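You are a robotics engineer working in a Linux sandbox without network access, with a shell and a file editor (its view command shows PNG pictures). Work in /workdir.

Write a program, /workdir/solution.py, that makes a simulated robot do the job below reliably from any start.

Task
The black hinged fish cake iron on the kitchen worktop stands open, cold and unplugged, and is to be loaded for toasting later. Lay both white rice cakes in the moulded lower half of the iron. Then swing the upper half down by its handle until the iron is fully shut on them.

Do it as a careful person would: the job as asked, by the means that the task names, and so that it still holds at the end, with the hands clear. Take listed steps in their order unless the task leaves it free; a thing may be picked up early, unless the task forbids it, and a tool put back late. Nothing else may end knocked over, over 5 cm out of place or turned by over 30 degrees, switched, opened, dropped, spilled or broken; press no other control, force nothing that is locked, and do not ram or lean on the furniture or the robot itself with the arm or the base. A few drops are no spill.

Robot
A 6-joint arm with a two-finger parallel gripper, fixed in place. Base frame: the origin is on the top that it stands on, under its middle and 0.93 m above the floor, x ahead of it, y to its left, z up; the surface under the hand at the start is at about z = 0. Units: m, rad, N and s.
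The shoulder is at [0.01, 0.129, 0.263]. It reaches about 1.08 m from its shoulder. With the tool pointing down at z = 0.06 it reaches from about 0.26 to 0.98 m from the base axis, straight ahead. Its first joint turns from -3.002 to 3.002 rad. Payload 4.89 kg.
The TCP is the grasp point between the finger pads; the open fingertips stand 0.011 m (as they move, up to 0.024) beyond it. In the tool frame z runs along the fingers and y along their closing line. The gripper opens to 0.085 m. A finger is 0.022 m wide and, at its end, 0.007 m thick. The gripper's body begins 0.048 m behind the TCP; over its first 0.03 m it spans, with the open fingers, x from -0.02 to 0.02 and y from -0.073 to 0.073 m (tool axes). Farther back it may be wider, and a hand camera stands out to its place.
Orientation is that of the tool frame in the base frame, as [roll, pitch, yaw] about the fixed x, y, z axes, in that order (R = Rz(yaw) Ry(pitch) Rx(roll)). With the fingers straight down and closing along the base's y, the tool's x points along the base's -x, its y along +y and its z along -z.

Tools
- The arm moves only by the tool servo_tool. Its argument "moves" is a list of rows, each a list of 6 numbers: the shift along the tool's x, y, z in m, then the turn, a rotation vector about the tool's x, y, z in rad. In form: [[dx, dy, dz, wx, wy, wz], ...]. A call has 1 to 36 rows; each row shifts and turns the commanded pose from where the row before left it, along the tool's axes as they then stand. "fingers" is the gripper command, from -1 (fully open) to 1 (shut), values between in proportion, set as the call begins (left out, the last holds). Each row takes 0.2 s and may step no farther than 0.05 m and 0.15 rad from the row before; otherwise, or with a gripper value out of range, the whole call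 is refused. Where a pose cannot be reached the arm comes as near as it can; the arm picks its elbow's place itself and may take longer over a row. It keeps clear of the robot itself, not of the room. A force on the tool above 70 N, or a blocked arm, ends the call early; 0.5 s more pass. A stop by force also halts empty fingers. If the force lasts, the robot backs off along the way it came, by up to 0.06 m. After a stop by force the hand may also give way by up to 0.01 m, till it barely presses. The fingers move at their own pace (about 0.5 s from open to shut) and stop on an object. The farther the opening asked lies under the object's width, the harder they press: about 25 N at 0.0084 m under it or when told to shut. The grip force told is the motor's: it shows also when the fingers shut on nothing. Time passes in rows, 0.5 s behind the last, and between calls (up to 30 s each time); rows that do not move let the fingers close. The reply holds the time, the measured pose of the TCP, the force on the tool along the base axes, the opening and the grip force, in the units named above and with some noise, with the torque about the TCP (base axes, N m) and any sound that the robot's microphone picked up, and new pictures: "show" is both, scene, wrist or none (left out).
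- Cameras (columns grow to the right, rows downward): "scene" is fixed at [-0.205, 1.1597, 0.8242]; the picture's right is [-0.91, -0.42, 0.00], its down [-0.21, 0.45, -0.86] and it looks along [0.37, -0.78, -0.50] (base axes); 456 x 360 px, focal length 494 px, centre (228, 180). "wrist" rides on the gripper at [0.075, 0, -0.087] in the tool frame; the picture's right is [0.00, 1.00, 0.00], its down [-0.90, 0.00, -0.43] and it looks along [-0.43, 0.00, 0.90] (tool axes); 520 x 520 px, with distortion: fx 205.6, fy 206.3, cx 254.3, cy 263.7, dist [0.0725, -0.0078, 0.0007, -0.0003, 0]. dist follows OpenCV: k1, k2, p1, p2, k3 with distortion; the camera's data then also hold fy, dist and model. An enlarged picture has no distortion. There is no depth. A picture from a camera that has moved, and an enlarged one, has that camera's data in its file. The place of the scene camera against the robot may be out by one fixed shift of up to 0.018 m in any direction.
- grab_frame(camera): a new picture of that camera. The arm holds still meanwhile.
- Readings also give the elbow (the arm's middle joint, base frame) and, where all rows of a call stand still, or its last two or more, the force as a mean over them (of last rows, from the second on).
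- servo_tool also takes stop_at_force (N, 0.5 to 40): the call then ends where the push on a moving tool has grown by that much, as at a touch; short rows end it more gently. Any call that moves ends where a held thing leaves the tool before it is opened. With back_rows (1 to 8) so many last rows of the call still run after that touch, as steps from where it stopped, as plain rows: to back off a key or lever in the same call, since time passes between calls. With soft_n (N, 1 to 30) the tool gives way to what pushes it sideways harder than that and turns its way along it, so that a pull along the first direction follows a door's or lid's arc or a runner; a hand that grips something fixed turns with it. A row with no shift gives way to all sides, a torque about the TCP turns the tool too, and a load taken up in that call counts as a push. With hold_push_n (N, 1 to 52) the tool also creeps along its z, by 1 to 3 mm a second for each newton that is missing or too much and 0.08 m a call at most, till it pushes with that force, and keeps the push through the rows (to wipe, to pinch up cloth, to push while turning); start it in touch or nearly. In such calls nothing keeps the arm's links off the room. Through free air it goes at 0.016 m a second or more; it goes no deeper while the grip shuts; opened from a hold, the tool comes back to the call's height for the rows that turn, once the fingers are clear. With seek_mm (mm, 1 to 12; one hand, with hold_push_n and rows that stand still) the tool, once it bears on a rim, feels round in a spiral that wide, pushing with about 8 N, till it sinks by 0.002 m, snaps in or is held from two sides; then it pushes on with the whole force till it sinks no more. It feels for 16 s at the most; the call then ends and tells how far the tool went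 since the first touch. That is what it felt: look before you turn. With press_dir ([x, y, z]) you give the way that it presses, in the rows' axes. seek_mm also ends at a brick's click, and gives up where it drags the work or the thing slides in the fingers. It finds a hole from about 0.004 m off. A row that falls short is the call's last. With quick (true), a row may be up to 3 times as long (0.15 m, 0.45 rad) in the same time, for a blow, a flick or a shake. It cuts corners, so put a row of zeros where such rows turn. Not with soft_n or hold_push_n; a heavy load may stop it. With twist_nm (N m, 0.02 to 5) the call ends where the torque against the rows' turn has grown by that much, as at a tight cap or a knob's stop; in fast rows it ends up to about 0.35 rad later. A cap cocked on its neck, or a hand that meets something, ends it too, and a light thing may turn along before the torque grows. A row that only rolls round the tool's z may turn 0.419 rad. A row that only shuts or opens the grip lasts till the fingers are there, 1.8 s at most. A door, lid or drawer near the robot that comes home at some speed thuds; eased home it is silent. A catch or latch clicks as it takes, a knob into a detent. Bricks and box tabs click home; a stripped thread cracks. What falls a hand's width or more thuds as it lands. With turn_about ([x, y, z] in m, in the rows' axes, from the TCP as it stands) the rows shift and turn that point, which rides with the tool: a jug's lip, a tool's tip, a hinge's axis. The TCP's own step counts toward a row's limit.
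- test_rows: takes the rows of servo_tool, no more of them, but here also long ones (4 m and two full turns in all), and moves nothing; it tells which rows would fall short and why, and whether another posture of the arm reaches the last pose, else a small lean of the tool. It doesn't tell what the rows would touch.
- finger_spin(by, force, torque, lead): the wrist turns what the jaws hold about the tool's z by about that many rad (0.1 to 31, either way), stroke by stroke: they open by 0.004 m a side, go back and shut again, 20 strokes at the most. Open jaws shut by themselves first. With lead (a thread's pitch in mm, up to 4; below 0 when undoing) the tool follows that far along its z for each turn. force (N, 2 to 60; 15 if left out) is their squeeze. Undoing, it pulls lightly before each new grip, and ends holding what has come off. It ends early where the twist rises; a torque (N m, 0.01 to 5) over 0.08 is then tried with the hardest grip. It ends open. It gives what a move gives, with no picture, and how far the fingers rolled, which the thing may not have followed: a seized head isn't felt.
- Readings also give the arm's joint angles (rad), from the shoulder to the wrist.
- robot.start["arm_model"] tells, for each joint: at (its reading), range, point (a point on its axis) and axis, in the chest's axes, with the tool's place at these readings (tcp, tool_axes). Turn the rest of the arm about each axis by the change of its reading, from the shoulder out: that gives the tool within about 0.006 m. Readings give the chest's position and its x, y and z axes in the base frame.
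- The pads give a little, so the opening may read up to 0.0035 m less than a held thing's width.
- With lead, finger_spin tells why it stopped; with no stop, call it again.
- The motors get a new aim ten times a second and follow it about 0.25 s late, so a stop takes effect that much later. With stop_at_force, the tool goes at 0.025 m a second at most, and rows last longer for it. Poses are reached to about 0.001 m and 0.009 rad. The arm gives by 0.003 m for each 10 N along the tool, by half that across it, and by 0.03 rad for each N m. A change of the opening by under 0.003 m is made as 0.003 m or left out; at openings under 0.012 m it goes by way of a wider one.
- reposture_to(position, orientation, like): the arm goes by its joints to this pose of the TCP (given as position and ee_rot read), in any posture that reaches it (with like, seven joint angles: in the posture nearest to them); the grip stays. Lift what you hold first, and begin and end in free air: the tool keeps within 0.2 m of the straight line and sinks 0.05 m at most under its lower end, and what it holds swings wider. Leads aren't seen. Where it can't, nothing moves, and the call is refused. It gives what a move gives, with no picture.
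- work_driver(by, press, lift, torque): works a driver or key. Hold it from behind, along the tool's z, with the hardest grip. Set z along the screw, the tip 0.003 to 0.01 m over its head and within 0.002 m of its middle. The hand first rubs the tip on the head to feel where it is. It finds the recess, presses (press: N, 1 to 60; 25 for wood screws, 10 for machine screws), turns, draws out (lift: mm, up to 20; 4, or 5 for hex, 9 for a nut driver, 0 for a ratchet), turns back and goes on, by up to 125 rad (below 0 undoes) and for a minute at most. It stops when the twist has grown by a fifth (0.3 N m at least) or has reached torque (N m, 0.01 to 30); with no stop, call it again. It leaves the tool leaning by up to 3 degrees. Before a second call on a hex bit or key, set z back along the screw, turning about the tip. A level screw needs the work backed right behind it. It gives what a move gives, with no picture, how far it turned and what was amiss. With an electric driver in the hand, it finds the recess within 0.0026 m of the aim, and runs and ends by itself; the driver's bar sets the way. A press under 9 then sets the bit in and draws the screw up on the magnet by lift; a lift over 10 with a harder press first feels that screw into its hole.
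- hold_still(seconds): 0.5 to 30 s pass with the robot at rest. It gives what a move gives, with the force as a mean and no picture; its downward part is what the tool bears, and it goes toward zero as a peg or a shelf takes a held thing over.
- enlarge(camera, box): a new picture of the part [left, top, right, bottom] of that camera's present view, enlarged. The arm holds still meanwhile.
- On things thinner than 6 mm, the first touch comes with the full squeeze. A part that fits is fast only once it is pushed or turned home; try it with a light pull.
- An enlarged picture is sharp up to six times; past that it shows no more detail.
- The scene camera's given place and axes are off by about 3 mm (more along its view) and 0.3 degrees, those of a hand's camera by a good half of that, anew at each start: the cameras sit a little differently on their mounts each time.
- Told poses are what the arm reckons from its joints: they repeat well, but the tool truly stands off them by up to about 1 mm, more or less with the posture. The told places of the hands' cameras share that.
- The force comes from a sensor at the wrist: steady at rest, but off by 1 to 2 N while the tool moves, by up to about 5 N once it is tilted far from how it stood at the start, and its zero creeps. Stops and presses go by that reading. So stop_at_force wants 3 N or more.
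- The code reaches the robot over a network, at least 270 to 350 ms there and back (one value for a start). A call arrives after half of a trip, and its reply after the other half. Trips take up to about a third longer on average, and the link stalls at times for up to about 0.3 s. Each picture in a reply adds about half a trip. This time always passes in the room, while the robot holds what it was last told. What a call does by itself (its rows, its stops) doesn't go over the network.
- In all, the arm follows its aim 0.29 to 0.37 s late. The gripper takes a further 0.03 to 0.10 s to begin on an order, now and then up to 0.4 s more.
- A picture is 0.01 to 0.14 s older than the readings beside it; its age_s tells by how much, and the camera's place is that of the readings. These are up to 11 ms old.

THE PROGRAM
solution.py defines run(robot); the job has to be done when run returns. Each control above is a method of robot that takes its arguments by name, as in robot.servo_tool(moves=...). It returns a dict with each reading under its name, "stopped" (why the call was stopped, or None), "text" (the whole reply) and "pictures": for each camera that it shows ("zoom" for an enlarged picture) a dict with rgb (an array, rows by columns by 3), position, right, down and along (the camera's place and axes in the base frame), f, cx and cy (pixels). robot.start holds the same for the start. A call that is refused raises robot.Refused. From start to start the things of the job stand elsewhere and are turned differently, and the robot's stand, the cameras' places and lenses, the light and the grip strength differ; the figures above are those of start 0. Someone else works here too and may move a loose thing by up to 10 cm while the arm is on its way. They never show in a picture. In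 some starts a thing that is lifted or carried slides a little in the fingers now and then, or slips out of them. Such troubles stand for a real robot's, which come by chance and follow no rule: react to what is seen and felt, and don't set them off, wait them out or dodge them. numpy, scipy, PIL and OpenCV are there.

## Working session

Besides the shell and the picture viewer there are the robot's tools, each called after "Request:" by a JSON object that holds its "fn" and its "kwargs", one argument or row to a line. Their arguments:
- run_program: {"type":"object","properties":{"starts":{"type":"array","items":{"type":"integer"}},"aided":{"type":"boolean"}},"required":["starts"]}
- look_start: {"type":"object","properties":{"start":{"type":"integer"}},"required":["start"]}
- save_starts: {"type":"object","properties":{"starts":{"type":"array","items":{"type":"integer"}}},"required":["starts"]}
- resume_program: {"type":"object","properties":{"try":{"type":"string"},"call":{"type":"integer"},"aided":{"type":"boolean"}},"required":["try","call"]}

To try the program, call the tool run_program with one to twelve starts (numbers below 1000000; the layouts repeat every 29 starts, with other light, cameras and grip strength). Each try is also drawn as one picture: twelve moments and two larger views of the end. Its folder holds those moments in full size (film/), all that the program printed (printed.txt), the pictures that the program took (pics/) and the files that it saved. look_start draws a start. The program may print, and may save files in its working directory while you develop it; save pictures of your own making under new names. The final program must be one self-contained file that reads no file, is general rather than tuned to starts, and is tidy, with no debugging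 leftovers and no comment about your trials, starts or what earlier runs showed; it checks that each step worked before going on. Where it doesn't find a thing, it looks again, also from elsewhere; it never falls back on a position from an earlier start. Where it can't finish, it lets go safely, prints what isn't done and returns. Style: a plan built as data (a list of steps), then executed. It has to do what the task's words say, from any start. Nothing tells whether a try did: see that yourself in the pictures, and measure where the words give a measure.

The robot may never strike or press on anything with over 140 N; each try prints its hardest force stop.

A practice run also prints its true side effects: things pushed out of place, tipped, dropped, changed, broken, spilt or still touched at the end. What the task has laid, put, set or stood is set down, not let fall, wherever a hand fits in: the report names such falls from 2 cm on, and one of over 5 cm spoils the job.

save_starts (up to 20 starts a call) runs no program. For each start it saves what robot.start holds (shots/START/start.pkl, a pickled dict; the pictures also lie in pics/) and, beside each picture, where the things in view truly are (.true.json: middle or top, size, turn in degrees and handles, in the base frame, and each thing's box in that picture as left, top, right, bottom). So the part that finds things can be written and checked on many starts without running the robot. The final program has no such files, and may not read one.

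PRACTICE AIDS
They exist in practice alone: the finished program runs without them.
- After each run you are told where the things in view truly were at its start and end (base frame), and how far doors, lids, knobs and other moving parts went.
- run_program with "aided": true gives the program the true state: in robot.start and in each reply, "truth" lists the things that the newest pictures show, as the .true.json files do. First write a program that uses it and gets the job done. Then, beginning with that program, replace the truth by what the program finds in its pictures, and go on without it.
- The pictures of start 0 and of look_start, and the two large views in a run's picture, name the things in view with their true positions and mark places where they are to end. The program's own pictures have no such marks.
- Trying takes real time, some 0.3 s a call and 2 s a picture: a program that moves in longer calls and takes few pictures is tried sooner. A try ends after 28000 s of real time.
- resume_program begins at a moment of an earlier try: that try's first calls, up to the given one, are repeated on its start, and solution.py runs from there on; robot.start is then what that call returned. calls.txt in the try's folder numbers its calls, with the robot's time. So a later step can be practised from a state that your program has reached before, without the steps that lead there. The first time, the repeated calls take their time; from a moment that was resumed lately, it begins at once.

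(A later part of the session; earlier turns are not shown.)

```bash
cd /workdir && cat parts/c_see.py
```

```text
# ---------------------------------------------------------------- seeing

class View:
    """One picture with its camera. What the robot's own body hides reads as NaN."""

    def __init__(self, picture, body):
        self.eye = np.asarray(picture["position"], float)
        self.axes = np.array([picture[name] for name in ("right", "down", "along")], float)
        self.focal = np.array([picture["f"], picture.get("fy", picture["f"])])
        self.middle = np.array([picture["cx"], picture["cy"]]) - 0.5
        self.distortion = picture.get("dist", np.zeros(5))
        self.rgb = cv2.GaussianBlur(np.asarray(picture["rgb"], np.float32), (0, 0), 0.7)
        self.light = np.sqrt(self.rgb.mean(2) + 4)
        self.light /= np.percentile(self.light, 99)
        self.light[self.covered_by(body)] = np.nan

    def covered_by(self, balls):
        rows, columns = self.light.shape
        pixels = np.mgrid[:columns:2, :rows:2].T.astype(float) + 0.5
        flat = cv2.undistortPoints(((pixels - self.middle) / self.focal).reshape(-1, 1, 2),
                                   np.eye(3), np.asarray(self.distortion, float))
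        rays = unit(np.c_[flat[:, 0], np.ones(len(flat))]) @ self.axes
        covered = np.zeros(len(rays), bool)
        for centre, radius in zip(balls[:, :3] - self.eye, balls[:, 3] + 0.002):
            if centre @ centre > radius ** 2:
                covered |= rays @ centre > np.sqrt(centre @ centre - radius ** 2)
        return covered.reshape(pixels.shape[:2]).repeat(2, 0).repeat(2, 1)[:rows, :columns]

    def pixel_size(self, point):
        return max((point - self.eye) @ self.axes[2], 0.05) / self.focal[0]

    def pixels(self, points):
        x, y, z = np.moveaxis((points - self.eye) @ self.axes.T, -1, 0)
        z = np.where((z > 0.005) & (np.hypot(x, y) < 2.4 * z), z, np.nan)
        x, y = x / z, y / z
        k1, k2, p1, p2, k3 = self.distortion
        r2 = x * x + y * y
        gain = 1 + r2 * (k1 + r2 * (k2 + r2 * k3))
        bent = np.stack([x * gain + 2 * p1 * x * y + p2 * (r2 + 2 * x * x),
                         y * gain + 2 * p2 * x * y + p1 * (r2 + 2 * y * y)], -1)
        return self.middle + self.focal * bent

    def sample(self, points, image=None):
        """The picture's values (by default its lightness, white being 1) at points in space."""
        columns, rows = np.moveaxis(np.nan_to_num(self.pixels(points), nan=-9), -1, 0)
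        return ndimage.map_coordinates(self.light if image is None else image, [rows, columns],
                                       order=1, cval=np.nan)

    def blocked(self, points, solids):
        """Which points lie behind or in one of the boxes."""
        hidden = np.zeros(len(points), bool)
        for box in solids:
            eye = local(box.frame, self.eye)
            ray = local(box.frame, points) - eye + 1e-9
            planes = np.array([(-box.half - eye) / ray, (box.half - eye) / ray])
            enters, leaves = planes.min(0).max(1), planes.max(0).min(1)
            hidden |= (enters < leaves) & (enters < 0.99) & (leaves > 0)
        return hidden


class Grid:
    """A square raster over the worktop."""

    def __init__(self, middle, half, cell):
        self.cell = cell
        steps = np.arange(-half, half, cell)
        self.corner = np.asarray(middle[:2]) - half
        self.xy = np.stack(np.meshgrid(middle[0] + steps, middle[1] + steps, indexing="ij"), -1)

    def points(self, height):
        return np.dstack([self.xy, np.full(self.xy.shape[:2], height)])

    def lookup(self, image, points):
        return ndimage.map_coordinates(image, ((points[:, :2] - self.corner) / self.cell).T,
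                                       order=1, mode="nearest")

    def around(self, image, offsets):
        """For each offset (m), the image as read that far from every cell."""
        steps = np.round(np.asarray(offsets)[:, :2] / self.cell).astype(int)
        pad, size = np.abs(steps).max(), len(image)
        padded = np.pad(image, pad, constant_values=np.nan)
        return np.array([padded[pad + i:pad + i + size, pad + j:pad + j + size] for i, j in steps])

    def peaks(self, score, apart, count):
        """Cells of the highest local maxima."""
        score = np.nan_to_num(score, nan=-np.inf)
        top = np.isfinite(score) & (score == ndimage.maximum_filter(score, int(apart / self.cell) * 2 + 1))
        return sorted(map(tuple, np.argwhere(top)), key=lambda cell: -score[cell])[:count]


def known_mean(values, axis=0, share=0.5):
    """The mean of what is not NaN; NaN where less than that share is known."""
    known = np.isfinite(values).sum(axis)
    mean = np.nansum(values, axis) / np.maximum(known, 1)
    return np.where(known >= share * values.shape[axis], mean, np.nan)


def silhouette(box, eye, spacing):
    """Points on the outline of a rounded box as seen from a place, and their outward normals."""
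    inner, seen_from = box.half - box.rounding, local(box.frame, eye)
    points, normals = [np.zeros((0, 3))], [np.zeros((0, 3))]
    for k, (a, b) in itertools.product(range(3), itertools.product((-1, 1), repeat=2)):
        i, j = (k + 1) % 3, (k + 2) % 3
        if (a * seen_from[i] > inner[i]) == (b * seen_from[j] > inner[j]):
            continue
        count = int(round(2 * inner[k] / spacing))
        edge = np.zeros((count, 3))
        edge[:, i], edge[:, j] = a * inner[i], b * inner[j]
        edge[:, k] = inner[k] * ((2 * np.arange(count) + 1) / max(count, 1) - 1)
        normal = unit(np.cross(np.eye(3)[k], edge - seen_from))
        normal *= np.sign((normal * edge).sum(1))[:, None]
        points.append(edge + box.rounding * normal)
        normals.append(normal)
    return carry(box.frame, np.vstack(points)), np.vstack(normals) @ box.frame[:3, :3].T


def find_edges(view, points, normals, reach, pixel, sign):
    """Offsets along the normals to the best edge, and its contrast; sign +1: lighter outside."""
    count = int(3 * reach / pixel) + 5
    offsets = np.arange(-count, count + 1) * pixel / 3
    light = view.sample(points[:, None] + offsets[:, None] * normals[:, None]) ** 2
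    rise = sign * (light[:, 8:] - light[:, :-8])
    offsets = offsets[4:-4]
    best = np.nan_to_num(rise * (1 - 0.3 * (offsets / offsets[-1]) ** 2)).argmax(1)
    rows = np.arange(len(points))
    contrast = rise[rows, best] / np.fmax(light[rows, best], light[rows, best + 8])
    return offsets[best], np.where(np.isfinite(light).all(1), contrast, np.nan)


Fit = namedtuple("Fit", "frame support seen")


def fit_outline(views, frame, outline, sign, freedom, reaches):
    """Move a frame until outline(frame, view) lies on edges in all the views.

    The columns of freedom are the motions allowed (shift, turn), each of a likely size.
    The fit's support is the share of the outline in view that has an edge on it.
    """
    moved = np.zeros(freedom.shape[1])
    for reach in reaches:
        found = []
        for view in views:
            points, normals = outline(frame, view)
            slopes = np.c_[normals, np.cross(points - frame[:3, 3], normals)] @ freedom
            pixel = view.pixel_size(frame[:3, 3])
            edges = find_edges(view, points, normals, max(reach, 2.5 * pixel), pixel, sign)
            found.append(np.column_stack([*edges, np.full(len(points), pixel), slopes]))
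        found = np.vstack(found)
        whole, found = len(found), found[np.isfinite(found[:, 1])]
        if len(found) < 8:
            return Fit(frame, 0.0, 0.0)
        (offsets, contrast, pixel), slopes = found[:, :3].T, found[:, 3:]
        step = np.zeros_like(moved)
        for _ in range(4):
            miss = (offsets - slopes @ step) / (0.3 * reach)
            weights = np.clip(contrast / 0.28, 0, 1) / (1 + miss ** 2) / (0.6 * reach) ** 2
            step = np.linalg.solve(slopes.T * weights @ slopes + np.eye(len(step)),
                                   slopes.T * weights @ offsets - moved)
        moved += step
        shift, spin = np.split(freedom @ step, 2)
        frame = pose(frame[:3, 3] + shift, turn(spin, 1) @ frame[:3, :3])
    on_edge = np.clip(contrast / 0.15, 0, 1) * (np.abs(offsets - slopes @ step) < 0.0009 + 0.6 * pixel)
    return Fit(frame, on_edge.mean(), len(found) / whole)


def dark_slabs(views, count):
    """Poses at which something like the iron's base lies: dark, with lighter worktop on three sides."""
    grid = Grid((0, 0), 1.1, 0.008)
    along_side, across = np.linspace(-0.07, 0.11, 7), np.linspace(-0.08, 0.08, 6)
    sides = [(np.array([(x, y * 0.084, 0) for x in along_side]), y * 0.03 * Y) for y in (-1, 1)]
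    sides.append((np.array([(0.109, y, 0) for y in across]), 0.03 * X))
    mould = np.array(list(itertools.product(np.linspace(-0.06, 0.06, 4), repeat=2)))
    yaws = np.radians(np.arange(0, 360, 5))
    scores = np.zeros((len(yaws), *grid.xy.shape[:2]), np.float32)
    for view in views:
        low, slab, high = (view.sample(grid.points(z)).astype(np.float32) for z in (0, 0.025, 0.05))
        outside = np.maximum(low, high)
        for score, yaw in zip(scores, yaws):
            spin = turn(Z, yaw).T
            dark = known_mean(grid.around(slab, mould @ spin[:2]))
            score += np.nan_to_num(np.clip(0.5 - dark, -0.5, 0.15)) * 2
            for inner, out in sides:
                rise = (grid.around(outside, (inner + out) @ spin)
                        - np.fmax(grid.around(slab, inner @ spin), dark))
                score += np.nan_to_num(known_mean(np.clip(rise, -0.1, 0.25)))
    best = np.where(np.linalg.norm(grid.xy, axis=-1) > 0.25, scores.max(0), np.nan)
    return [pose((*grid.xy[cell], 0), turn(Z, yaws[scores[:, cell[0], cell[1]].argmax()]))
            for cell in grid.peaks(best, 0.06, count)]


def blobs(view, grid, height, image, count):
    """The strongest small spots of an image on a level plane: places and strengths."""
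    values = view.sample(grid.points(height), image)
    known = np.isfinite(values) & np.isfinite(view.sample(grid.points(height)))

    def blurred(size):
        weight = ndimage.gaussian_filter(known.astype(float), size / grid.cell)
        return ndimage.gaussian_filter(np.where(known, values, 0), size / grid.cell) / (weight + 1e-9)

    strength = np.where(known, blurred(0.003) - blurred(0.008), 0)
    found = []
    for i, j in grid.peaks(strength, 0.008, count):
        patch = np.s_[max(i - 10, 0):i + 11, max(j - 10, 0):j + 11]
        weight = np.maximum(strength[patch] - 0.5 * strength[i, j], 0) + 1e-12
        found.append((np.tensordot(weight, grid.xy[patch], 2) / weight.sum(), strength[i, j]))
    return found


def iron_by_marks(view, near, within):
    """The iron's pose from its red lamp, green lamp and white label; None if they don't show."""
    grid = Grid(near, within + 0.14, 0.001)
    red, green = view.rgb[..., 0], view.rgb[..., 1]
    redness = (red - green) / (red + green + 20)
    candidates = [[blob for blob in blobs(view, grid, mark[2], image, count) if blob[1] > least]
                  for mark, image, count, least in
                  zip(MARKS, (redness, -redness, view.light), (15, 15, 60), (0.03, 0.03, 0.04))]
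    model = MARKS[:, :2] - MARKS[:, :2].mean(0)
    best, best_strength = None, 0
    for at_red, at_green in itertools.product(*candidates[:2]):
        if np.linalg.norm(at_red[0] - at_green[0]) > 0.02:
            continue
        for at_label in candidates[2]:
            places, strengths = zip(at_red, at_green, at_label)
            centred = places - np.mean(places, 0)
            yaw = np.angle(np.vdot(model @ (1, 1j), centred @ (1, 1j)))
            spin = turn(Z, yaw)
            miss = np.linalg.norm(model @ spin[:2, :2].T - centred, axis=1).max()
            if miss < 0.003 and np.prod(strengths) > best_strength:
                origin = np.r_[np.mean(places, 0) - spin[:2, :2] @ MARKS[:, :2].mean(0), 0]
                if np.linalg.norm(origin[:2] - near[:2]) < within:
                    best, best_strength = pose(origin, spin), np.prod(strengths)
                    log("marks", np.round(strengths, 3), np.round(miss, 4), iron_error(best))
    return best


def lid_angle_in(views, iron):
    """The lid's angle at which its outline and handle lie best on edges, and how well they do."""
    angles, scores = np.radians(np.arange(-4, 112, 0.5)), []
    for angle in angles:
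        lid = lid_frame(iron, angle)
        shell = Box.spanning(lid, (0.008, 0.184), (-0.095, 0.095), (0.0, 0.022), 0.008)
        bar = Box(lid @ pose(HANDLE), HANDLE_RADIUS + np.array([0, 0.034, 0]) + 1e-4, HANDLE_RADIUS)
        parts = []
        for box, others in ((shell, []), (bar, [shell])):
            contrasts = []
            for view in views:
                points, normals = silhouette(box, view.eye, 0.006)
                inner, outer = (view.sample(points + side * 0.002 * normals) for side in (-1, 1))
                keep = (local(lid, points)[:, 0] > 0.04) & ~view.blocked(points, others)
                contrasts.append((np.abs(np.log(outer / inner)))[keep])
            contrasts = np.clip(np.concatenate(contrasts) / 0.15, 0, 1)
            parts.append(np.nan_to_num(contrasts, nan=0.25).mean() if len(contrasts) else 0.25)
        scores.append(np.mean(parts))
    scores = ndimage.gaussian_filter1d(np.array(scores), 1.0)
    return angles[scores.argmax()], scores.max()


def cake_seeds(views, middle, half, count):
    """Places where something of a cake's size is lighter than what is around it."""
    grid = Grid(middle, half, 0.004)
    angles = np.linspace(0, 2 * np.pi, 16, endpoint=False)
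    ring = np.c_[np.cos(angles), np.sin(angles)]
    heights, scores = (0.012, 0.03, 0.05, 0.07), []
    for height in heights:
        responses = []
        for view in views:
            light = view.sample(grid.points(height))
            core = grid.around(light, np.vstack([0.009 * ring[::2], [(0, 0)]])).min(0)
            rise = np.clip(core - grid.around(light, 0.044 * ring), -0.05, 0.25)
            responses.append(known_mean(rise) * np.clip(core, 0, 0.9) ** 2)
        scores.append(np.nansum(responses, 0))
    best = ndimage.gaussian_filter(np.max(scores, 0), 1.0)
    return [np.r_[grid.xy[cell], heights[np.argmax([score[cell] for score in scores])]]
            for cell in grid.peaks(best, 0.016, count) if best[cell] > 0.02]


def cake_outline(solids):
    def outline(cake, view):
        points, normals = silhouette(cake_box(cake), view.eye, 0.005)
        keep = ~view.blocked(points, solids)
        return points[keep], normals[keep]
    return outline


def is_white(views, cake):
    """Whether a cake at this pose would be evenly light and colourless."""
    spots = carry(cake, np.array(list(itertools.product((-1, 0, 1), (-1, 0, 1), (0,)))) * CAKE_HALF * 0.5)
    lights, tints = [], []
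    for view in views:
        light = view.sample(spots)
        if np.isfinite(light).sum() >= 5:
            colour = [np.nanmean(view.sample(spots, view.rgb[..., k])) for k in range(3)]
            lights.append(np.nanpercentile(light, 25))
            tints.append(1 - min(colour) / max(colour))
    return bool(lights) and np.median(lights) > 0.72 and np.median(tints) < 0.3


def fit_cake(views, guess, solids, flat):
    """Fit a cake's pose. A flat fit keeps the guess's height and tilt."""
    freedom = np.diag([0.02, 0.02, 0.01, 0.15, 0.15, 0.5])[:, [0, 1, 5] if flat else slice(None)]
    return fit_outline(views, guess, cake_outline(solids), -1, freedom,
                       (0.012, 0.009, 0.006, 0.004, 0.003, 0.003))


def resting_height(iron, position):
    """The height of the middle of a cake that lies flat at this place."""
    in_mould = np.abs(local(iron, position)[:2]).max() < MOULD_HALF
    return CAKE_HALF[2] + (MOULD_FLOOR if in_mould else 0)


def cake_at(views, seed, iron, solids):
    """The best fit near a seed: lying flat if that explains the views, else in any attitude."""
    def quality(fit):
        return fit.support * min(1, 0.4 + fit.seen)

    spins = [turn(Z, yaw) for yaw in np.radians(np.arange(0, 180, 30))]
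    level = np.r_[seed[:2], resting_height(iron, seed)]
    best = max((fit_cake(views, pose(level, spin), solids, True) for spin in spins), key=quality)
    if best.support < 0.9 and len(views) > 1:
        attitudes = [turn(axis, np.radians(angle)) for axis, angle in
                     ((X, 0), (X, 90), (X, 40), (X, -40), (Y, 30), (Y, -30), (Y, 90))]
        free = max((fit_cake(views, pose(seed, spin @ attitude), solids, False)
                    for spin in spins for attitude in attitudes), key=quality)
        free = max(free, fit_cake(views, free.frame, solids, False), key=quality)
        if quality(free) > quality(best) + 0.1:
            best = free
    return best._replace(support=quality(best))


def slide_in(view, tool, load):
    """How far a held cake is seen to have slid between the pads; it may have pivoted there too."""
    freedom = np.kron(np.eye(2), tool[:3, :3]) * [0.01, 0.002, 0.005, 0.08, 0.15, 0.12]
    held = tool @ load
    fits = [fit_outline([view], pose(held[:3, 3], turn(tool[:3, 1], pivot) @ held[:3, :3]),
                        cake_outline([]), -1, freedom, (0.012, 0.008, 0.005, 0.003, 0.002))
            for pivot in np.radians([0, 25, -25])]
    fit = max(fits, key=lambda fit: fit.support - 0.1 * gap(fit.frame, held)[1])
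    log("in hand", np.round(fit[1:], 2), "slide", (fit.frame[:3, 3] - held[:3, 3]).round(4), cake_words(IRON0, fit.frame), np.round([f.support for f in fits], 2))
    return (fit.frame[:3, 3] - held[:3, 3]) * (fit.support > 0.6)


def find_cakes(views, room, count=2):
    """Poses of up to count cakes in and around the iron, the surest first."""
    iron, middle, half = room.iron, room.iron[:3, 3], 0.45
    solids = [box._replace(half=box.half - 0.002) for box in room.solids]
    fits = []
    for seed in cake_seeds(views, middle, half, count + 5):
        if sum(fit.support > 0.82 for fit in fits) >= count:
            break
        if any(cake_box(fit.frame).distance(seed) < 0.003 for fit in fits):
            continue
        fit = cake_at(views, seed, iron, solids)
        log("cake fit", np.round(local(iron, seed), 3), np.round(local(iron, fit.frame[:3, 3]), 4), np.round(fit[1:], 2), is_white(views, fit.frame))
        if fit.support > 0.68 and is_white(views, fit.frame):
            fits.append(fit)
    cakes = []
    for fit in sorted(fits, key=lambda fit: -fit.support):
        if all(cake_box(cake).distance(fit.frame[:3, 3]) > 0.005 for cake in cakes):
            cakes.append(fit.frame)
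    return cakes[:count]


class Clutter:
    """Dark things on the worktop other than the iron: thick ones count as tall, thin as cords."""

    TALL, CORD = 0.19, 0.007

    def __init__(self, views, iron):
        self.grid = grid = Grid(iron[:3, 3], 0.6, 0.002)
        floor = grid.points(0.002)
        inside = local(iron, floor)
        off_iron = Box.spanning(np.eye(4), (-0.16, 0.125), (-0.1, 0.1), (-1, 1)).distance(inside)
        beside = (off_iron > 0.02) & (off_iron < 0.08) & (np.abs(inside[..., 0]) < 0.08)
        lights = np.array([view.sample(floor) for view in views])
        lights /= np.array([np.nanmedian(light[beside]) for light in lights])[:, None, None]
        dark = (np.fmax.reduce(lights) < 0.68) & (off_iron > 0.008)
        disc = cv2.getStructuringElement(cv2.MORPH_ELLIPSE, (9, 9))
        thick = cv2.morphologyEx(dark.astype(np.uint8), cv2.MORPH_OPEN, disc) > 0
        self.layers = [(grid.cell * ndimage.distance_transform_edt(~mask), height)
                       for mask, height in ((thick, self.TALL), (dark, self.CORD)) if mask.any()]

    def distance(self, points):
        return np.min([np.hypot(self.grid.lookup(beside, points), np.maximum(points[:, 2] - top, 0))
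                       for beside, top in self.layers] + [np.ones(len(points))], axis=0)
```

```bash
cd /workdir && cat parts/d_plan.py
```

```text
# ---------------------------------------------------------------- planning

SQUEEZE = 0.105           # share of a cake's size by which the fingers close on it
GRIP_ROOM = 0.014         # opening beyond a cake's size on the way in ...
RELEASE_ROOM = 0.008      # ... and on the way out
TIP_GAP = 0.002           # fingertips over what a cake lies on
CARRY_HEIGHT = 0.085      # of a carried cake's underside
BAR_IN_HAND = 0.009 * Z
LEAST_MARGIN = 0.3
MOST_LEAN = np.radians(60)
PAD = np.array([(x, 0, z) for x in np.linspace(-0.01, 0.01, 9) for z in np.linspace(-0.03, -0.001, 12)])
WORST_SCORE = -6.0
LEANS = np.radians(sorted(range(-56, 57, 8), key=lambda lean: abs(abs(lean) - 24)))
ROLLS_AND_TWISTS = [(12, 0), (-12, 0), *itertools.product((0, 6, -6), (0, 10, -10))]
ASKEW_AND_OUT = [(0, 0), (0, 0.005), (-0.35, -0.003), (0.35, -0.003), (-0.75, -0.006), (0.75, -0.006)]

Grip = namedtuple("Grip", "tool size opening load cost")     # load: the cake in the tool's frame
Placing = namedtuple("Placing", "tool bed cost")
Transfer = namedtuple("Transfer", "cake grip side bed score")


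class Room:
    """What is known of the surroundings, and how well an arm posture clears them."""

    BACK = -0.20          # nothing behind the raised lid is known, so it counts as a wall

    def __init__(self, kinematics):
        self.kinematics = kinematics
        self.iron = None
        self.lid_angle = None
        self.solids = []
        self.cakes = []
        self.clutter = None

    def set_iron(self, iron, lid_angle):
        self.iron, self.lid_angle = iron, lid_angle
        self.solids = iron_solids(iron, lid_angle)

    def distance(self, points, without=None):
        """From points to the nearest thing that stands up from the worktop or the mould."""
        base, *solids = self.solids
        solids += [cake_box(cake) for cake in self.cakes if cake is not without]
        inside = local(self.iron, points)
        over_mould = np.abs(inside[:, :2]).max(1) < MOULD_HALF
        distances = [solid.distance(points) for solid in solids]
        distances += [np.where(over_mould, 1.0, base.distance(points)), inside[:, 0] - self.BACK]
        if self.clutter is not None:
            distances.append(self.clutter.distance(points))
        return np.min(distances, axis=0)

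    def margin(self, joints, opening, without=None, load=None):
        """The tightest clearance as a share of the one wished for; load is a held cake."""
        tool = self.kinematics.forward(joints)[0]
        hand, links = hand_balls(opening), self.kinematics.link_balls(joints)
        if load is not None:
            spots = carry(load, CUBE * (CAKE_HALF - CAKE_ROUNDING))
            hand = np.vstack([hand, np.c_[spots, np.full(len(spots), CAKE_ROUNDING)]])
        centres = np.vstack([carry(tool, hand[:, :3]), links[:, :3]])
        radii = np.r_[hand[:, 3], links[:, 3]]
        wished = np.r_[np.where(hand[:, 3] < 0.008, 0.008, 0.014), np.full(len(links), 0.016)]
        clear = self.distance(centres, without) - radii
        clear = np.where(radii < 0.008, clear, np.minimum(clear, centres[:, 2] - radii))
        return (clear / wished).min()

    def margin_at(self, tool, seed, opening, **ignoring):
        joints = self.kinematics.inverse(tool, seed)
        return -np.inf if joints is None else self.margin(joints, opening, **ignoring)


def joint_path(kinematics, corners):
    """Tool poses, one row apart, and their joint angles along straight lines of the joints."""
    dense = np.vstack([np.linspace(a, b, int(np.abs(b - a).max() / 0.01) + 2)[1:]
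                       for a, b in zip(corners, corners[1:])])
    path = [(kinematics.forward(corners[0])[0], corners[0])]
    for joints in dense[:-1]:
        tool = kinematics.forward(joints)[0]
        distance, angle = gap(path[-1][0], tool)
        if distance > 0.022 or angle > 0.1:
            path.append((tool, joints))
    return path + [(kinematics.forward(dense[-1])[0], dense[-1])]


def plan_route(arm, room, target, opening, **ignoring):
    """A clear way to a tool pose, direct or by way of higher places; None if there is none."""
    kinematics, here = arm.kinematics, arm.joints
    goal = kinematics.inverse(target, here)
    if goal is None or room.margin(goal, opening, **ignoring) < LEAST_MARGIN:
        return None
    for up, out in ((0, 0), (0.015, 0), (0.03, 0), (0, 0.03), (0.06, 0.03), (0.10, 0.06), (0.16, 0.1)):
        shift = up * Z + out * room.iron[:3, 0]
        detour = [kinematics.inverse(shifted(tool, shift), joints)
                  for tool, joints in ((arm.aim, here), (target, goal)) if shift.any()]
        if any(joints is None for joints in detour):
            continue
        path = joint_path(kinematics, [here, *detour, goal])
        margins = np.array([room.margin(joints, opening, **ignoring) for _, joints in path])
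        needed = np.minimum(np.maximum.accumulate(margins), min(margins[-1], 1.0)) - 0.15
        poses = [tool for tool, _ in path[1:-1]] + [target]
        if (margins >= needed).all() and arm.can_follow(poses):
            return poses
    return None


def lean_of(tool):
    return np.arccos(np.clip(-tool[2, 2], -1, 1))


def reward(margin):
    """What a margin is worth against the costs of awkward poses; zero where it is ample."""
    return -np.inf if margin < LEAST_MARGIN else -2.2 * max(1.1 - margin, 0) ** 1.5


def best_of(choices, margins, to_beat):
    """The choice whose tightest margin and cost give the highest score, and that score."""
    best = None
    for choice in sorted(choices, key=lambda choice: choice.cost):
        if -choice.cost <= to_beat:
            break
        score = 0
        for margin in margins(choice):
            score = min(score, reward(margin) - choice.cost)
            if score <= to_beat:
                break
        else:
            best, to_beat = choice, score
    return best, to_beat


def pinches(cake, across, size, lean):
    """Grips on two opposite edges of a cake, the tool leaning about its closing line.

    Where room is short the hand may come a little rolled or twisted. The part
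    of the pads that meets the cake is kept near its middle, lest it pivot.
    """
    middle, half_height = cake[:3, 3], np.abs(cake[2, :3]) @ CAKE_HALF
    down = unit(across * across[2] - Z)
    sideways = np.cross(across, down)
    square = turn(across, lean) @ np.c_[sideways, across, down]
    for roll, twist in np.radians(ROLLS_AND_TWISTS):
        axes = turn(down, twist) @ turn(sideways, roll) @ square
        tips = 0.011 * abs(axes[2, 0]) + (size / 2 + 0.002) * abs(axes[2, 1])
        beyond_middle = min((half_height - TIP_GAP - tips) / -axes[2, 2], 0.008)
        pad = (beyond_middle * Z + PAD) @ axes.T
        off_centre = pad[pad[:, 2] < max(half_height, pad[:, 2].min() + 0.004)].mean(0) @ sideways
        tool = pose(middle - 0.7 * off_centre * sideways
                    + (beyond_middle - tip_reach(size * (1 - SQUEEZE))) * axes[:, 2], axes)
        if lean_of(tool) < MOST_LEAN:
            yield Grip(tool, size + 0.012 * abs(twist), size + GRIP_ROOM + 0.025 * abs(twist),
                       np.linalg.inv(tool) @ pose(middle, turn(sideways, roll) @ cake[:3, :3]),
                       0.75 * lean_of(tool) ** 2 + 700 * size * roll ** 2 + 45 * twist ** 2)


def placings(iron, load, side):
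    """Tool poses that lay a held cake on the front (side 1) or the rear (side -1) fish."""
    for heading, over, (askew, out), tilt in itertools.product(
            (np.pi / 2, -np.pi / 2), (0, np.pi), ASKEW_AND_OUT, np.radians([0, 8, 15])):
        level = turn(Z, heading + askew) @ turn(X, over)
        axes = turn(Y, tilt) @ level
        place = np.array([side * (FISH_X + out), 0, MOULD_FLOOR])
        tool = iron @ pose(place + Z * (np.abs(axes[2]) @ CAKE_HALF), axes) @ np.linalg.inv(load)
        if lean_of(tool) < MOST_LEAN:
            yield Placing(tool, iron @ pose(place + Z * CAKE_HALF[2], level),
                          0.75 * lean_of(tool) ** 2 + 1.6 * np.sqrt(abs(askew)) + 2.5 * tilt + 5 * abs(out))


def best_placing(room, seed, cake, grip, side, to_beat=WORST_SCORE):
    return best_of(placings(room.iron, grip.load, side), lambda placing: (
        room.margin_at(shifted(placing.tool, up * Z), seed, grip.size + RELEASE_ROOM,
                       without=cake, load=grip.load)
        for up in (0, CARRY_HEIGHT - MOULD_FLOOR)), to_beat)


def best_transfer(room, seed, cake, side, to_beat=WORST_SCORE):
    """The best way to move a cake onto one fish; None if there is none that beats the score."""
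    best = None
    for lean, axis, sign in itertools.product(LEANS, (0, 1), (1, -1)):
        across = sign * cake[:3, axis]
        if abs(across[2]) > 0.6 or -0.75 * lean ** 2 <= to_beat:
            continue
        grip, grip_score = best_of(pinches(cake, across, 2 * CAKE_HALF[axis], lean), lambda grip: (
            room.margin_at(shifted(grip.tool, up * Z), seed, grip.opening, without=cake)
            for up in (0, 0.035, 0.07)), to_beat)
        if grip is not None:
            placing, score = best_placing(room, seed, cake, grip, side, to_beat - grip_score)
            if placing is not None:
                to_beat = grip_score + score
                best = Transfer(cake, grip, side, placing.bed, to_beat)
    return best


def next_transfer(room, seed, cakes):
    """The transfer to begin with so that these cakes come off best; None if none is clear."""
    firsts = [best_transfer(room, seed, cake, side) for cake in cakes for side in (-1, 1)]
    best, best_score = None, -np.inf
    for first in sorted(filter(None, firsts), key=lambda transfer: -transfer.score):
        later = copy.copy(room)
        later.cakes = [first.bed if cake is first.cake else cake for cake in room.cakes]
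        score = first.score
        for cake in cakes:
            if cake is not first.cake:
                second = best_transfer(later, seed, cake, -first.side, max(best_score - score, WORST_SCORE))
                score += second.score if second else 2 * WORST_SCORE
        if score > best_score:
            best, best_score = first, score
    return best


def handle_grip(iron, lid_angle):
    """The tool astride the handle's bar. It keeps a slant, so the bar turns between the pads."""
    slant = np.radians(35) + 0.15 * lid_angle
    along = -(np.cos(slant) * X + np.sin(slant) * Z)
    axes = np.c_[Y, np.cross(along, Y), along] @ turn(Y, np.radians(15))
    bar = carry(lid_frame(np.eye(4), lid_angle), HANDLE)
    return iron @ pose(bar, axes) @ pose(-BAR_IN_HAND)


def lid_angle_at(iron, tool):
    """The lid's angle when its handle is held by the tool at this pose."""
    x, _, z = local(iron, carry(tool, BAR_IN_HAND)) - HINGE
    return np.arctan2(z, x) - np.arctan2(HANDLE[2], HANDLE[0])


def viewpoints(iron, spot, height):
    """Tool poses from which the hand's camera looks down on a spot, the best first."""
    for higher, (lean, yaw) in itertools.product(
            (0, 0.05, -0.04), ((0, 0), (15, 0), (0, 30), (0, -30), (25, 0), (15, 45), (15, -45))):
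        heading = iron[:3, :3] @ turn(Z, np.radians(yaw))
        axes = heading @ turn(Y, np.radians(lean)) @ turn(X, np.pi)
        yield pose(np.r_[spot[:2], height + higher], axes)
```

```bash
cd /workdir && cat parts/e_job.py parts/z_dev.py; cat dev.py lg.py sub.py
```

```text
# ---------------------------------------------------------------- the job

LOOK_HEIGHT = 0.21
LOOKOUTS = [(0.05, -0.18, 0), (0.05, 0.16, 0), (0.0, -0.30, 0), (0.12, -0.08, 0)]    # in the iron's frame
HANDLE_OPENING = 0.040
STAND_OFF = pose((0, 0, -0.06))
HOLDING = 0.6             # least grip force (N) that means something is between the pads
FIRM_ENOUGH = 1.2         # grip force (N) that carries a cake without a dent


def lifted(cake, grip):
    return shifted(grip.tool, max(CARRY_HEIGHT - underside(cake), 0.02) * Z)


class Job:
    def __init__(self, robot):
        self.arm = Arm(robot)
        self.room = Room(self.arm.kinematics)
        self.way_out = None       # where the hand backs off to from among things
        self.taken = None         # the cake that the hand has closed on, and the grip

    # Moving

    def travel(self, targets, opening=None, **ignoring):
        """Go to the first of these tool poses to which there is a clear way; False if stopped short."""
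        fingers = {"fingers": finger_command(opening)} if opening else {}
        for target in targets:
            route = plan_route(self.arm, self.room, target, opening or self.arm.opening, **ignoring)
            if route:
                return self.arm.follow(route, **fingers)
        raise Trouble("there is no clear way for the arm")

    def look_down(self, spot, height=LOOK_HEIGHT):
        self.travel(viewpoints(self.room.iron, spot, height), FULL_OPENING)
        return self.arm.view()

    def let_go(self):
        """Put back a cake that is still held, loosen the fingers and back off."""
        if self.taken and self.holding():
            cake, grip = self.taken
            self.back_off()
            with contextlib.suppress(Trouble):
                self.carry_to(lifted(cake, grip))
            self.way_out = self.arm.aim
            self.lower(pose([*self.arm.aim[:2, 3], grip.tool[2, 3]], self.arm.aim[:3, :3]))
        if self.holding():
            self.arm.set_fingers(min(self.arm.opening + 2 * RELEASE_ROOM, FULL_OPENING))
        self.taken = None
        self.back_off()

    def back_off(self):
        way_out, self.way_out = self.way_out, None
        if way_out is not None:
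            any(self.arm.straight(way_out, step=0.012) for _ in range(3))

    def holding(self):
        return self.arm.squeeze > HOLDING

    # Looking

    def spot_iron(self):
        """Find the iron from afar, swinging the hand's camera round until it shows."""
        arm, room = self.arm, self.room
        if room.iron is not None:
            self.travel(viewpoints(room.iron, carry(room.iron, 0.1 * X), 0.36), FULL_OPENING)
        home = arm.aim
        for swing in (0, 1.0, -1.0):
            if swing:
                require(arm.straight(home @ pose(axes=turn(Z, swing))), "the move was cut short")
            views = {camera: arm.view(camera) for camera in ("wrist", "scene")}
            for slab in dark_slabs(list(views.values()), 3):
                middle = slab[:3, 3]
                close_ups = [arm.close_up(camera, view, middle + 0.1 * Z, 0.24)
                             for camera, view in views.items()]
                for view in close_ups:
                    iron = iron_by_marks(view, middle, 0.07)
                    if iron is not None:
                        log("spotted", iron_error(iron), lid_angle_in(close_ups, iron))
                        room.set_iron(iron, np.radians(100))
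                        return
        raise Trouble("the iron is not to be seen")

    def survey(self):
        """Place the iron exactly, then look from other places until both cakes have shown."""
        room = self.room
        room.cakes = []
        views = [self.look_down(carry(room.iron, 0.05 * X))]
        iron = iron_by_marks(views[0], room.iron[:3, 3], 0.12)
        if iron is None:
            self.spot_iron()
            raise Trouble("the iron was not where it had been seen")
        log("iron", iron_error(iron))
        room.set_iron(iron, room.lid_angle)
        loose = [cake[:3, 3] for cake in find_cakes(views, room) if not is_laid(iron, cake)]
        spots = [np.mean(loose, 0)] if loose else []
        for spot in spots + list(carry(iron, LOOKOUTS)):
            with contextlib.suppress(Trouble):
                views.append(self.look_down(spot))
                room.cakes = max(find_cakes(views[-2:], room), room.cakes, key=len)
            if len(room.cakes) == 2:
                break
        room.clutter = Clutter(views, iron)
        log("cakes", [cake_words(iron, cake) for cake in room.cakes])

    def sees_iron_and_cakes(self):
        require(self.room.iron is not None, "the iron has not been found")
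        self.survey()
        return self.room.lid_angle > np.radians(80) and len(self.room.cakes) == 2

    def has_laid(self, count):
        self.survey()
        return sum(is_laid(self.room.iron, cake) for cake in self.room.cakes) >= count

    # The cakes

    def lay_cake(self):
        room = self.room
        loose = [cake for cake in room.cakes if not is_laid(room.iron, cake)]
        require(loose, "no loose rice cake is to be seen")
        transfer = next_transfer(room, self.arm.joints, loose)
        require(transfer, "there is no room to move a rice cake")
        log("transfer", transfer.score, transfer.side, transfer.grip.size, np.degrees(lean_of(transfer.grip.tool)))
        self.pick_up(transfer.cake, transfer.grip)
        self.set_down(transfer.side)

    def pick_up(self, cake, grip):
        arm = self.arm
        require(self.travel([shifted(grip.tool, 0.07 * Z)], grip.opening), "the move was cut short")
        self.way_out = arm.aim
        require(arm.straight(shifted(grip.tool, 0.03 * Z)), "the move was cut short")
        seen = fit_cake([arm.view()], cake, self.room.solids, True)
        distance, angle = gap(seen.frame, cake)
        log("hover", cake_words(self.room.iron, seen.frame), seen[1:], distance, angle)
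        require(seen.support > 0.6 and distance < 0.009 and angle < 0.15,
                "the rice cake is no longer where it was seen")
        grip = grip._replace(tool=seen.frame @ np.linalg.inv(cake) @ grip.tool)
        above = shifted(grip.tool, 0.024 * Z)
        require(arm.follow(line(arm.aim, above, 0.01) + line(above, grip.tool, 0.0024), stop_at_force=4),
                "the fingers met something beside the rice cake")
        # Tightening in steps dents a cake, so the fingers always close on it in one go.
        arm.set_fingers(grip.size * (1 - SQUEEZE))
        if arm.squeeze < FIRM_ENOUGH:
            arm.set_fingers(grip.opening)
            arm.set_fingers(grip.size * (1 - 1.3 * SQUEEZE))
        require(self.holding(), "the fingers found no rice cake")
        self.taken, self.way_out = (cake, grip), lifted(cake, grip)
        self.back_off()

    def carry_to(self, tool):
        """Carry the held cake; a move that ended as it slid in the fingers is taken up again."""
        cake, grip = self.taken
        for _ in range(4):
            require(self.holding(), "the rice cake slipped out")
            if self.travel([tool], without=cake, load=grip.load) and self.holding():
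                return
        raise Trouble("the rice cake could not be carried")

    def set_down(self, side):
        arm = self.arm
        cake, grip = self.taken
        placing, _ = best_placing(self.room, arm.joints, cake, grip, side)
        require(placing, "there is no room for the rice cake in the mould")
        self.carry_to(shifted(placing.tool, (CARRY_HEIGHT - MOULD_FLOOR) * Z))
        slide = slide_in(arm.view(), arm.tool, grip.load) * (1, 1, 0)
        tool = placing.tool
        if np.linalg.norm(slide) > 0.004:
            tool = shifted(tool, -slide)
            self.carry_to(shifted(tool, (CARRY_HEIGHT - MOULD_FLOOR) * Z))
        self.way_out = shifted(arm.aim, 0.01 * Z)
        self.lower(tool)
        self.taken = None
        arm.set_fingers(grip.size + RELEASE_ROOM)
        self.back_off()

    def lower(self, tool):
        """Bring a held cake down gently till it rests."""
        arm, near = self.arm, shifted(tool, 0.012 * Z)
        for _ in range(4):
            quick = line(arm.aim, near, 0.005) if arm.aim[2, 3] > near[2, 3] else [arm.aim]
            arm.follow(quick + line(quick[-1], shifted(tool, -0.001 * Z), 0.0015), stop_at_force=3)
            if arm.tool[2, 3] < tool[2, 3] + 0.006 or not self.holding():
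                return

    # The lid

    def shut_lid(self):
        arm, room = self.arm, self.room
        require(self.travel([handle_grip(room.iron, room.lid_angle) @ STAND_OFF], HANDLE_OPENING),
                "the move was cut short")
        self.way_out = arm.aim
        log("lid before", lid_angle_in([arm.view()], room.iron))
        swing = [handle_grip(room.iron, angle) for angle in np.linspace(room.lid_angle, np.radians(6), 36)]
        closing = [handle_grip(room.iron, angle) for angle in np.radians(np.linspace(6, -4, 18))]
        require(arm.can_follow(swing + closing), "the arm cannot follow the lid's arc")
        require(arm.straight(swing[0], step=0.005, stop_at_force=6), "the fingers met something by the handle")
        arm.set_fingers(0)
        require(abs(arm.opening - 2 * HANDLE_RADIUS) < 0.004, "the fingers missed the handle")
        try:
            require(arm.follow(swing[1:]), "the lid's swing was cut short")
            arm.follow(closing, stop_at_force=8)
        finally:
            self.way_out = arm.tool @ STAND_OFF
            room.set_iron(room.iron, lid_angle_at(room.iron, arm.tool))
        log("lid felt", np.degrees(room.lid_angle))
        arm.set_fingers(0.030)
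        self.back_off()

    def lid_is_shut(self):
        room = self.room
        views = [self.arm.view()]
        views.append(self.look_down(carry(room.iron, (0.10, -0.15, 0))))
        log("lid after", lid_angle_in(views[:1], room.iron), lid_angle_in(views[1:], room.iron), lid_angle_in(views, room.iron))
        return room.lid_angle < np.radians(1.5)


Step = namedtuple("Step", "words act check tries")

PLAN = [
    Step("find the open iron and both rice cakes", Job.spot_iron, Job.sees_iron_and_cakes, 3),
    Step("lay the first rice cake in the mould", Job.lay_cake, lambda job: job.has_laid(1), 8),
    Step("lay the second rice cake in the mould", Job.lay_cake, lambda job: job.has_laid(2), 8),
    Step("swing the lid shut by its handle and take the hand clear", Job.shut_lid, Job.lid_is_shut, 3),
]


def attempt(job, work):
    """The result of a piece of work; None, with the hand freed, if it ran into trouble."""
    try:
        return work(job)
    except (Trouble, job.arm.robot.Refused) as trouble:
        print(f"  trouble: {trouble}")
        log("TROUBLE", trouble)
        with contextlib.suppress(Trouble, job.arm.robot.Refused):
            job.let_go()
        return None


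def run(robot):
    job = Job(robot)
    for number, step in enumerate(PLAN):
        for _ in range(step.tries):
            attempt(job, step.act)
            if attempt(job, step.check):
                print(f"done: {step.words}")
                break
        else:
            print("NOT done: " + "; ".join(left.words for left in PLAN[number:]))
            return


def log(*items):
    text = " ".join(str(i) for i in items)
    text = " | ".join(l for l in text.split("\n") if not l.startswith(("chest", "elbow", "joints allow", "ee_rot")))
    with open("log.txt", "a") as f:
        f.write(text.replace("np.float64", "") + "\n")


IRON0 = pose((0.2475, 0.29, 0), turn(Z, np.radians(135)))


def iron_error(T):
    d = np.linalg.inv(IRON0) @ T
    return np.r_[d[:2, 3] * 1000, np.degrees(np.arctan2(d[1, 0], d[0, 0]))].round(1)


def cake_words(iron, c):
    return f"base {c[:3, 3].round(4)} yaw {np.degrees(np.arctan2(c[1, 0], c[0, 0])):.0f} tilt {np.degrees(np.arccos(min(1, abs(c[2, 2])))):.0f} iron {local(iron, c[:3, 3])[:2].round(4)}"


_view_init, _count = View.__init__, [0]


def _dumping_init(self, picture, body):
    import pickle
    _view_init(self, picture, body)
    meta = {k: v for k, v in picture.items() if k != "rgb"}
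    png = cv2.imencode(".png", np.ascontiguousarray(picture["rgb"]))[1]
    with open("views.pkl", "ab") as f:
        pickle.dump((meta, png, body), f)
    log("VIEW", _count[0])
    _count[0] += 1


View.__init__ = _dumping_init


def _view(self, camera="wrist"):
    reply = self.robot.grab_frame(camera=camera)
    truth = reply.get("truth") or []
    things = truth.get("things", truth) if isinstance(truth, dict) else truth
    try:
        words = [(t["centre"], t.get("yaw"), t.get("tilt")) for t in things if t["name"] == "rice cake"]
    except Exception:
        words = str(truth)[:600]
    view = View(reply["pictures"][camera], self.body())
    log("  truth", words)
    return view


Arm.view = _view
import pickle,json,time,glob,os,sys,warnings
exec(''.join(open('/workdir/parts/'+f).read() for f in('a_head.py','b_arm.py','c_see.py','d_plan.py')))
np.set_printoptions(precision=4,suppress=True,linewidth=200)
VERB=[False]
def log(*a):
    if VERB[0]: print(*a)
IRON=pose((0.2475, 0.29, 0), turn(Z, np.radians(135)))
class R0:
    def __init__(s,i): s.start=pickle.load(open(f'/workdir/shots/{i}/start.pkl','rb'))
def start_views(i):
    a=Arm(R0(i));return [View(a.reading['pictures'][c],a.body()) for c in('wrist','scene')]
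def err(T,ref=IRON):
    d=np.linalg.inv(ref)@T;return np.r_[d[:2,3]*1000,np.degrees(np.arctan2(d[1,0],d[0,0]))].round(1)
def true_cakes(i):
    T={str(t['centre']):t for c in('scene','wrist') for t in json.load(open(f'/workdir/shots/{i}/pics/000_{c}.true.json'))['things'] if t['name']=='rice cake'}
    return [pose(t['centre'],turn(Z,np.radians(t['yaw']))) for t in T.values()]
def show(view,pts=(),sc=1,box=None):
    im=(255*(view.rgb[:,:,::-1]/255)**0.6).astype(np.uint8);im[np.isnan(view.light)]//=2;im[np.isnan(view.light),0]=140
    im=cv2.resize(im,None,fx=sc,fy=sc,interpolation=cv2.INTER_CUBIC)
    for P,col in pts:
        for u in view.pixels(P):
            if np.isfinite(u).all(): cv2.circle(im,tuple(int(round((v+.5)*sc-.5)) for v in u),1,col,-1)
    if box: im=im[box[1]*sc:box[3]*sc,box[0]*sc:box[2]*sc]
    return im
IRON0=IRON
def loadpic(path):
    d={k:(np.array(v) if isinstance(v,list) else v) for k,v in json.load(open(path+'.json')).items()};d['rgb']=cv2.imread(path+'.png')[:,:,::-1];return d
def wrist_body(pic,w=0.085):
    R=np.array([pic['right'],pic['down'],pic['along']]).T@np.array([[0,1,0],[-.9,0,-.435],[-.435,0,.9]])
    T=pose(pic['position']-R@np.array([.075,0,-.087]),R);h=hand_balls(w).copy();h[:,:3]=carry(T,h[:,:3]);return h
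def run_views(d):
    out=[]
    with open(d+'/views.pkl','rb') as f:
        while True:
            try: m,png,body=pickle.load(f)
            except EOFError: break
            m['rgb']=cv2.imdecode(png,1);out.append((m,body))
    return out
def V(d,i): return View(*run_views(d)[i])
def montage(ims,cols,path):
    h=max(i.shape[0] for i in ims);w=max(i.shape[1] for i in ims)
    ims=[np.pad(i,((0,h-i.shape[0]),(0,w-i.shape[1]),(0,0))) for i in ims]
    while len(ims)%cols: ims.append(ims[0]*0)
    cv2.imwrite(path,np.vstack([np.hstack(ims[k:k+cols]) for k in range(0,len(ims),cols)]))
def raw(m,box=None,sc=1):
    im=(255*(m['rgb'][:,:,::-1]/255)**0.7).astype(np.uint8)
    if box: im=im[box[1]:box[3],box[0]:box[2]]
    return cv2.resize(im,None,fx=sc,fy=sc,interpolation=cv2.INTER_CUBIC)
def iron_error(T): return err(T)
def dataset(pattern):
    """(run, index, meta, body, truth cakes, kind, iron as measured)"""
    import re,ast
    out=[]
    for d in sorted(glob.glob(pattern)):
        if not os.path.exists(d+'/views.pkl'): continue
        vs=run_views(d);L=open(d+'/log.txt').read().split('\n');iron=None
        for i,l in enumerate(L):
            if l.startswith('VIEW'):
                k=int(l.split()[1]);j=i+1;truth=None
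                if L[j].startswith('  truth'): truth=ast.literal_eval(L[j][8:]);j+=1
                kind=L[j].split(' (')[0].split(' [')[0].split(' base')[0]
                for m in L[j:j+8]:
                    if m.startswith('VIEW'): break
                    if m.startswith('iron ['):
                        e=np.array(m[6:-1].split(),float);iron=IRON@pose((e[0]/1e3,e[1]/1e3,0),turn(Z,np.radians(e[2])));kind='A'
                out.append(dict(run=d,k=k,meta=vs[k][0],body=vs[k][1],truth=truth,kind=kind,iron=iron))
    return out
import sys,re
for d in sys.argv[1:]:
    if d.startswith('-'): continue
    print('==',d)
    for l in open(d+'/log.txt'):
        l=l.rstrip()
        if l.startswith(('follow','fingers')):
            if '-v' not in sys.argv and not re.search('leant|stopp|left the|slip|thud|click|short|hardest',l) and l.startswith('follow'): continue
            l=re.sub(r'\| (clock|moment|joint angles|position)[^|]*','',l)
        elif l.startswith(('cake fit','VIEW','marks')) and '-v' not in sys.argv: continue
        print(l[:260])
def sub(path, pairs):
    s=open(path).read()
    for a,b in pairs:
        assert a in s, (path,a)
        s=s.replace(a,b)
    open(path,'w').write(s)
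def between(path,a,b,new):
    s=open(path).read();i=s.index(a);j=s.index(b,i) if b else len(s)
    open(path,'w').write(s[:i]+new+s[j:])
```

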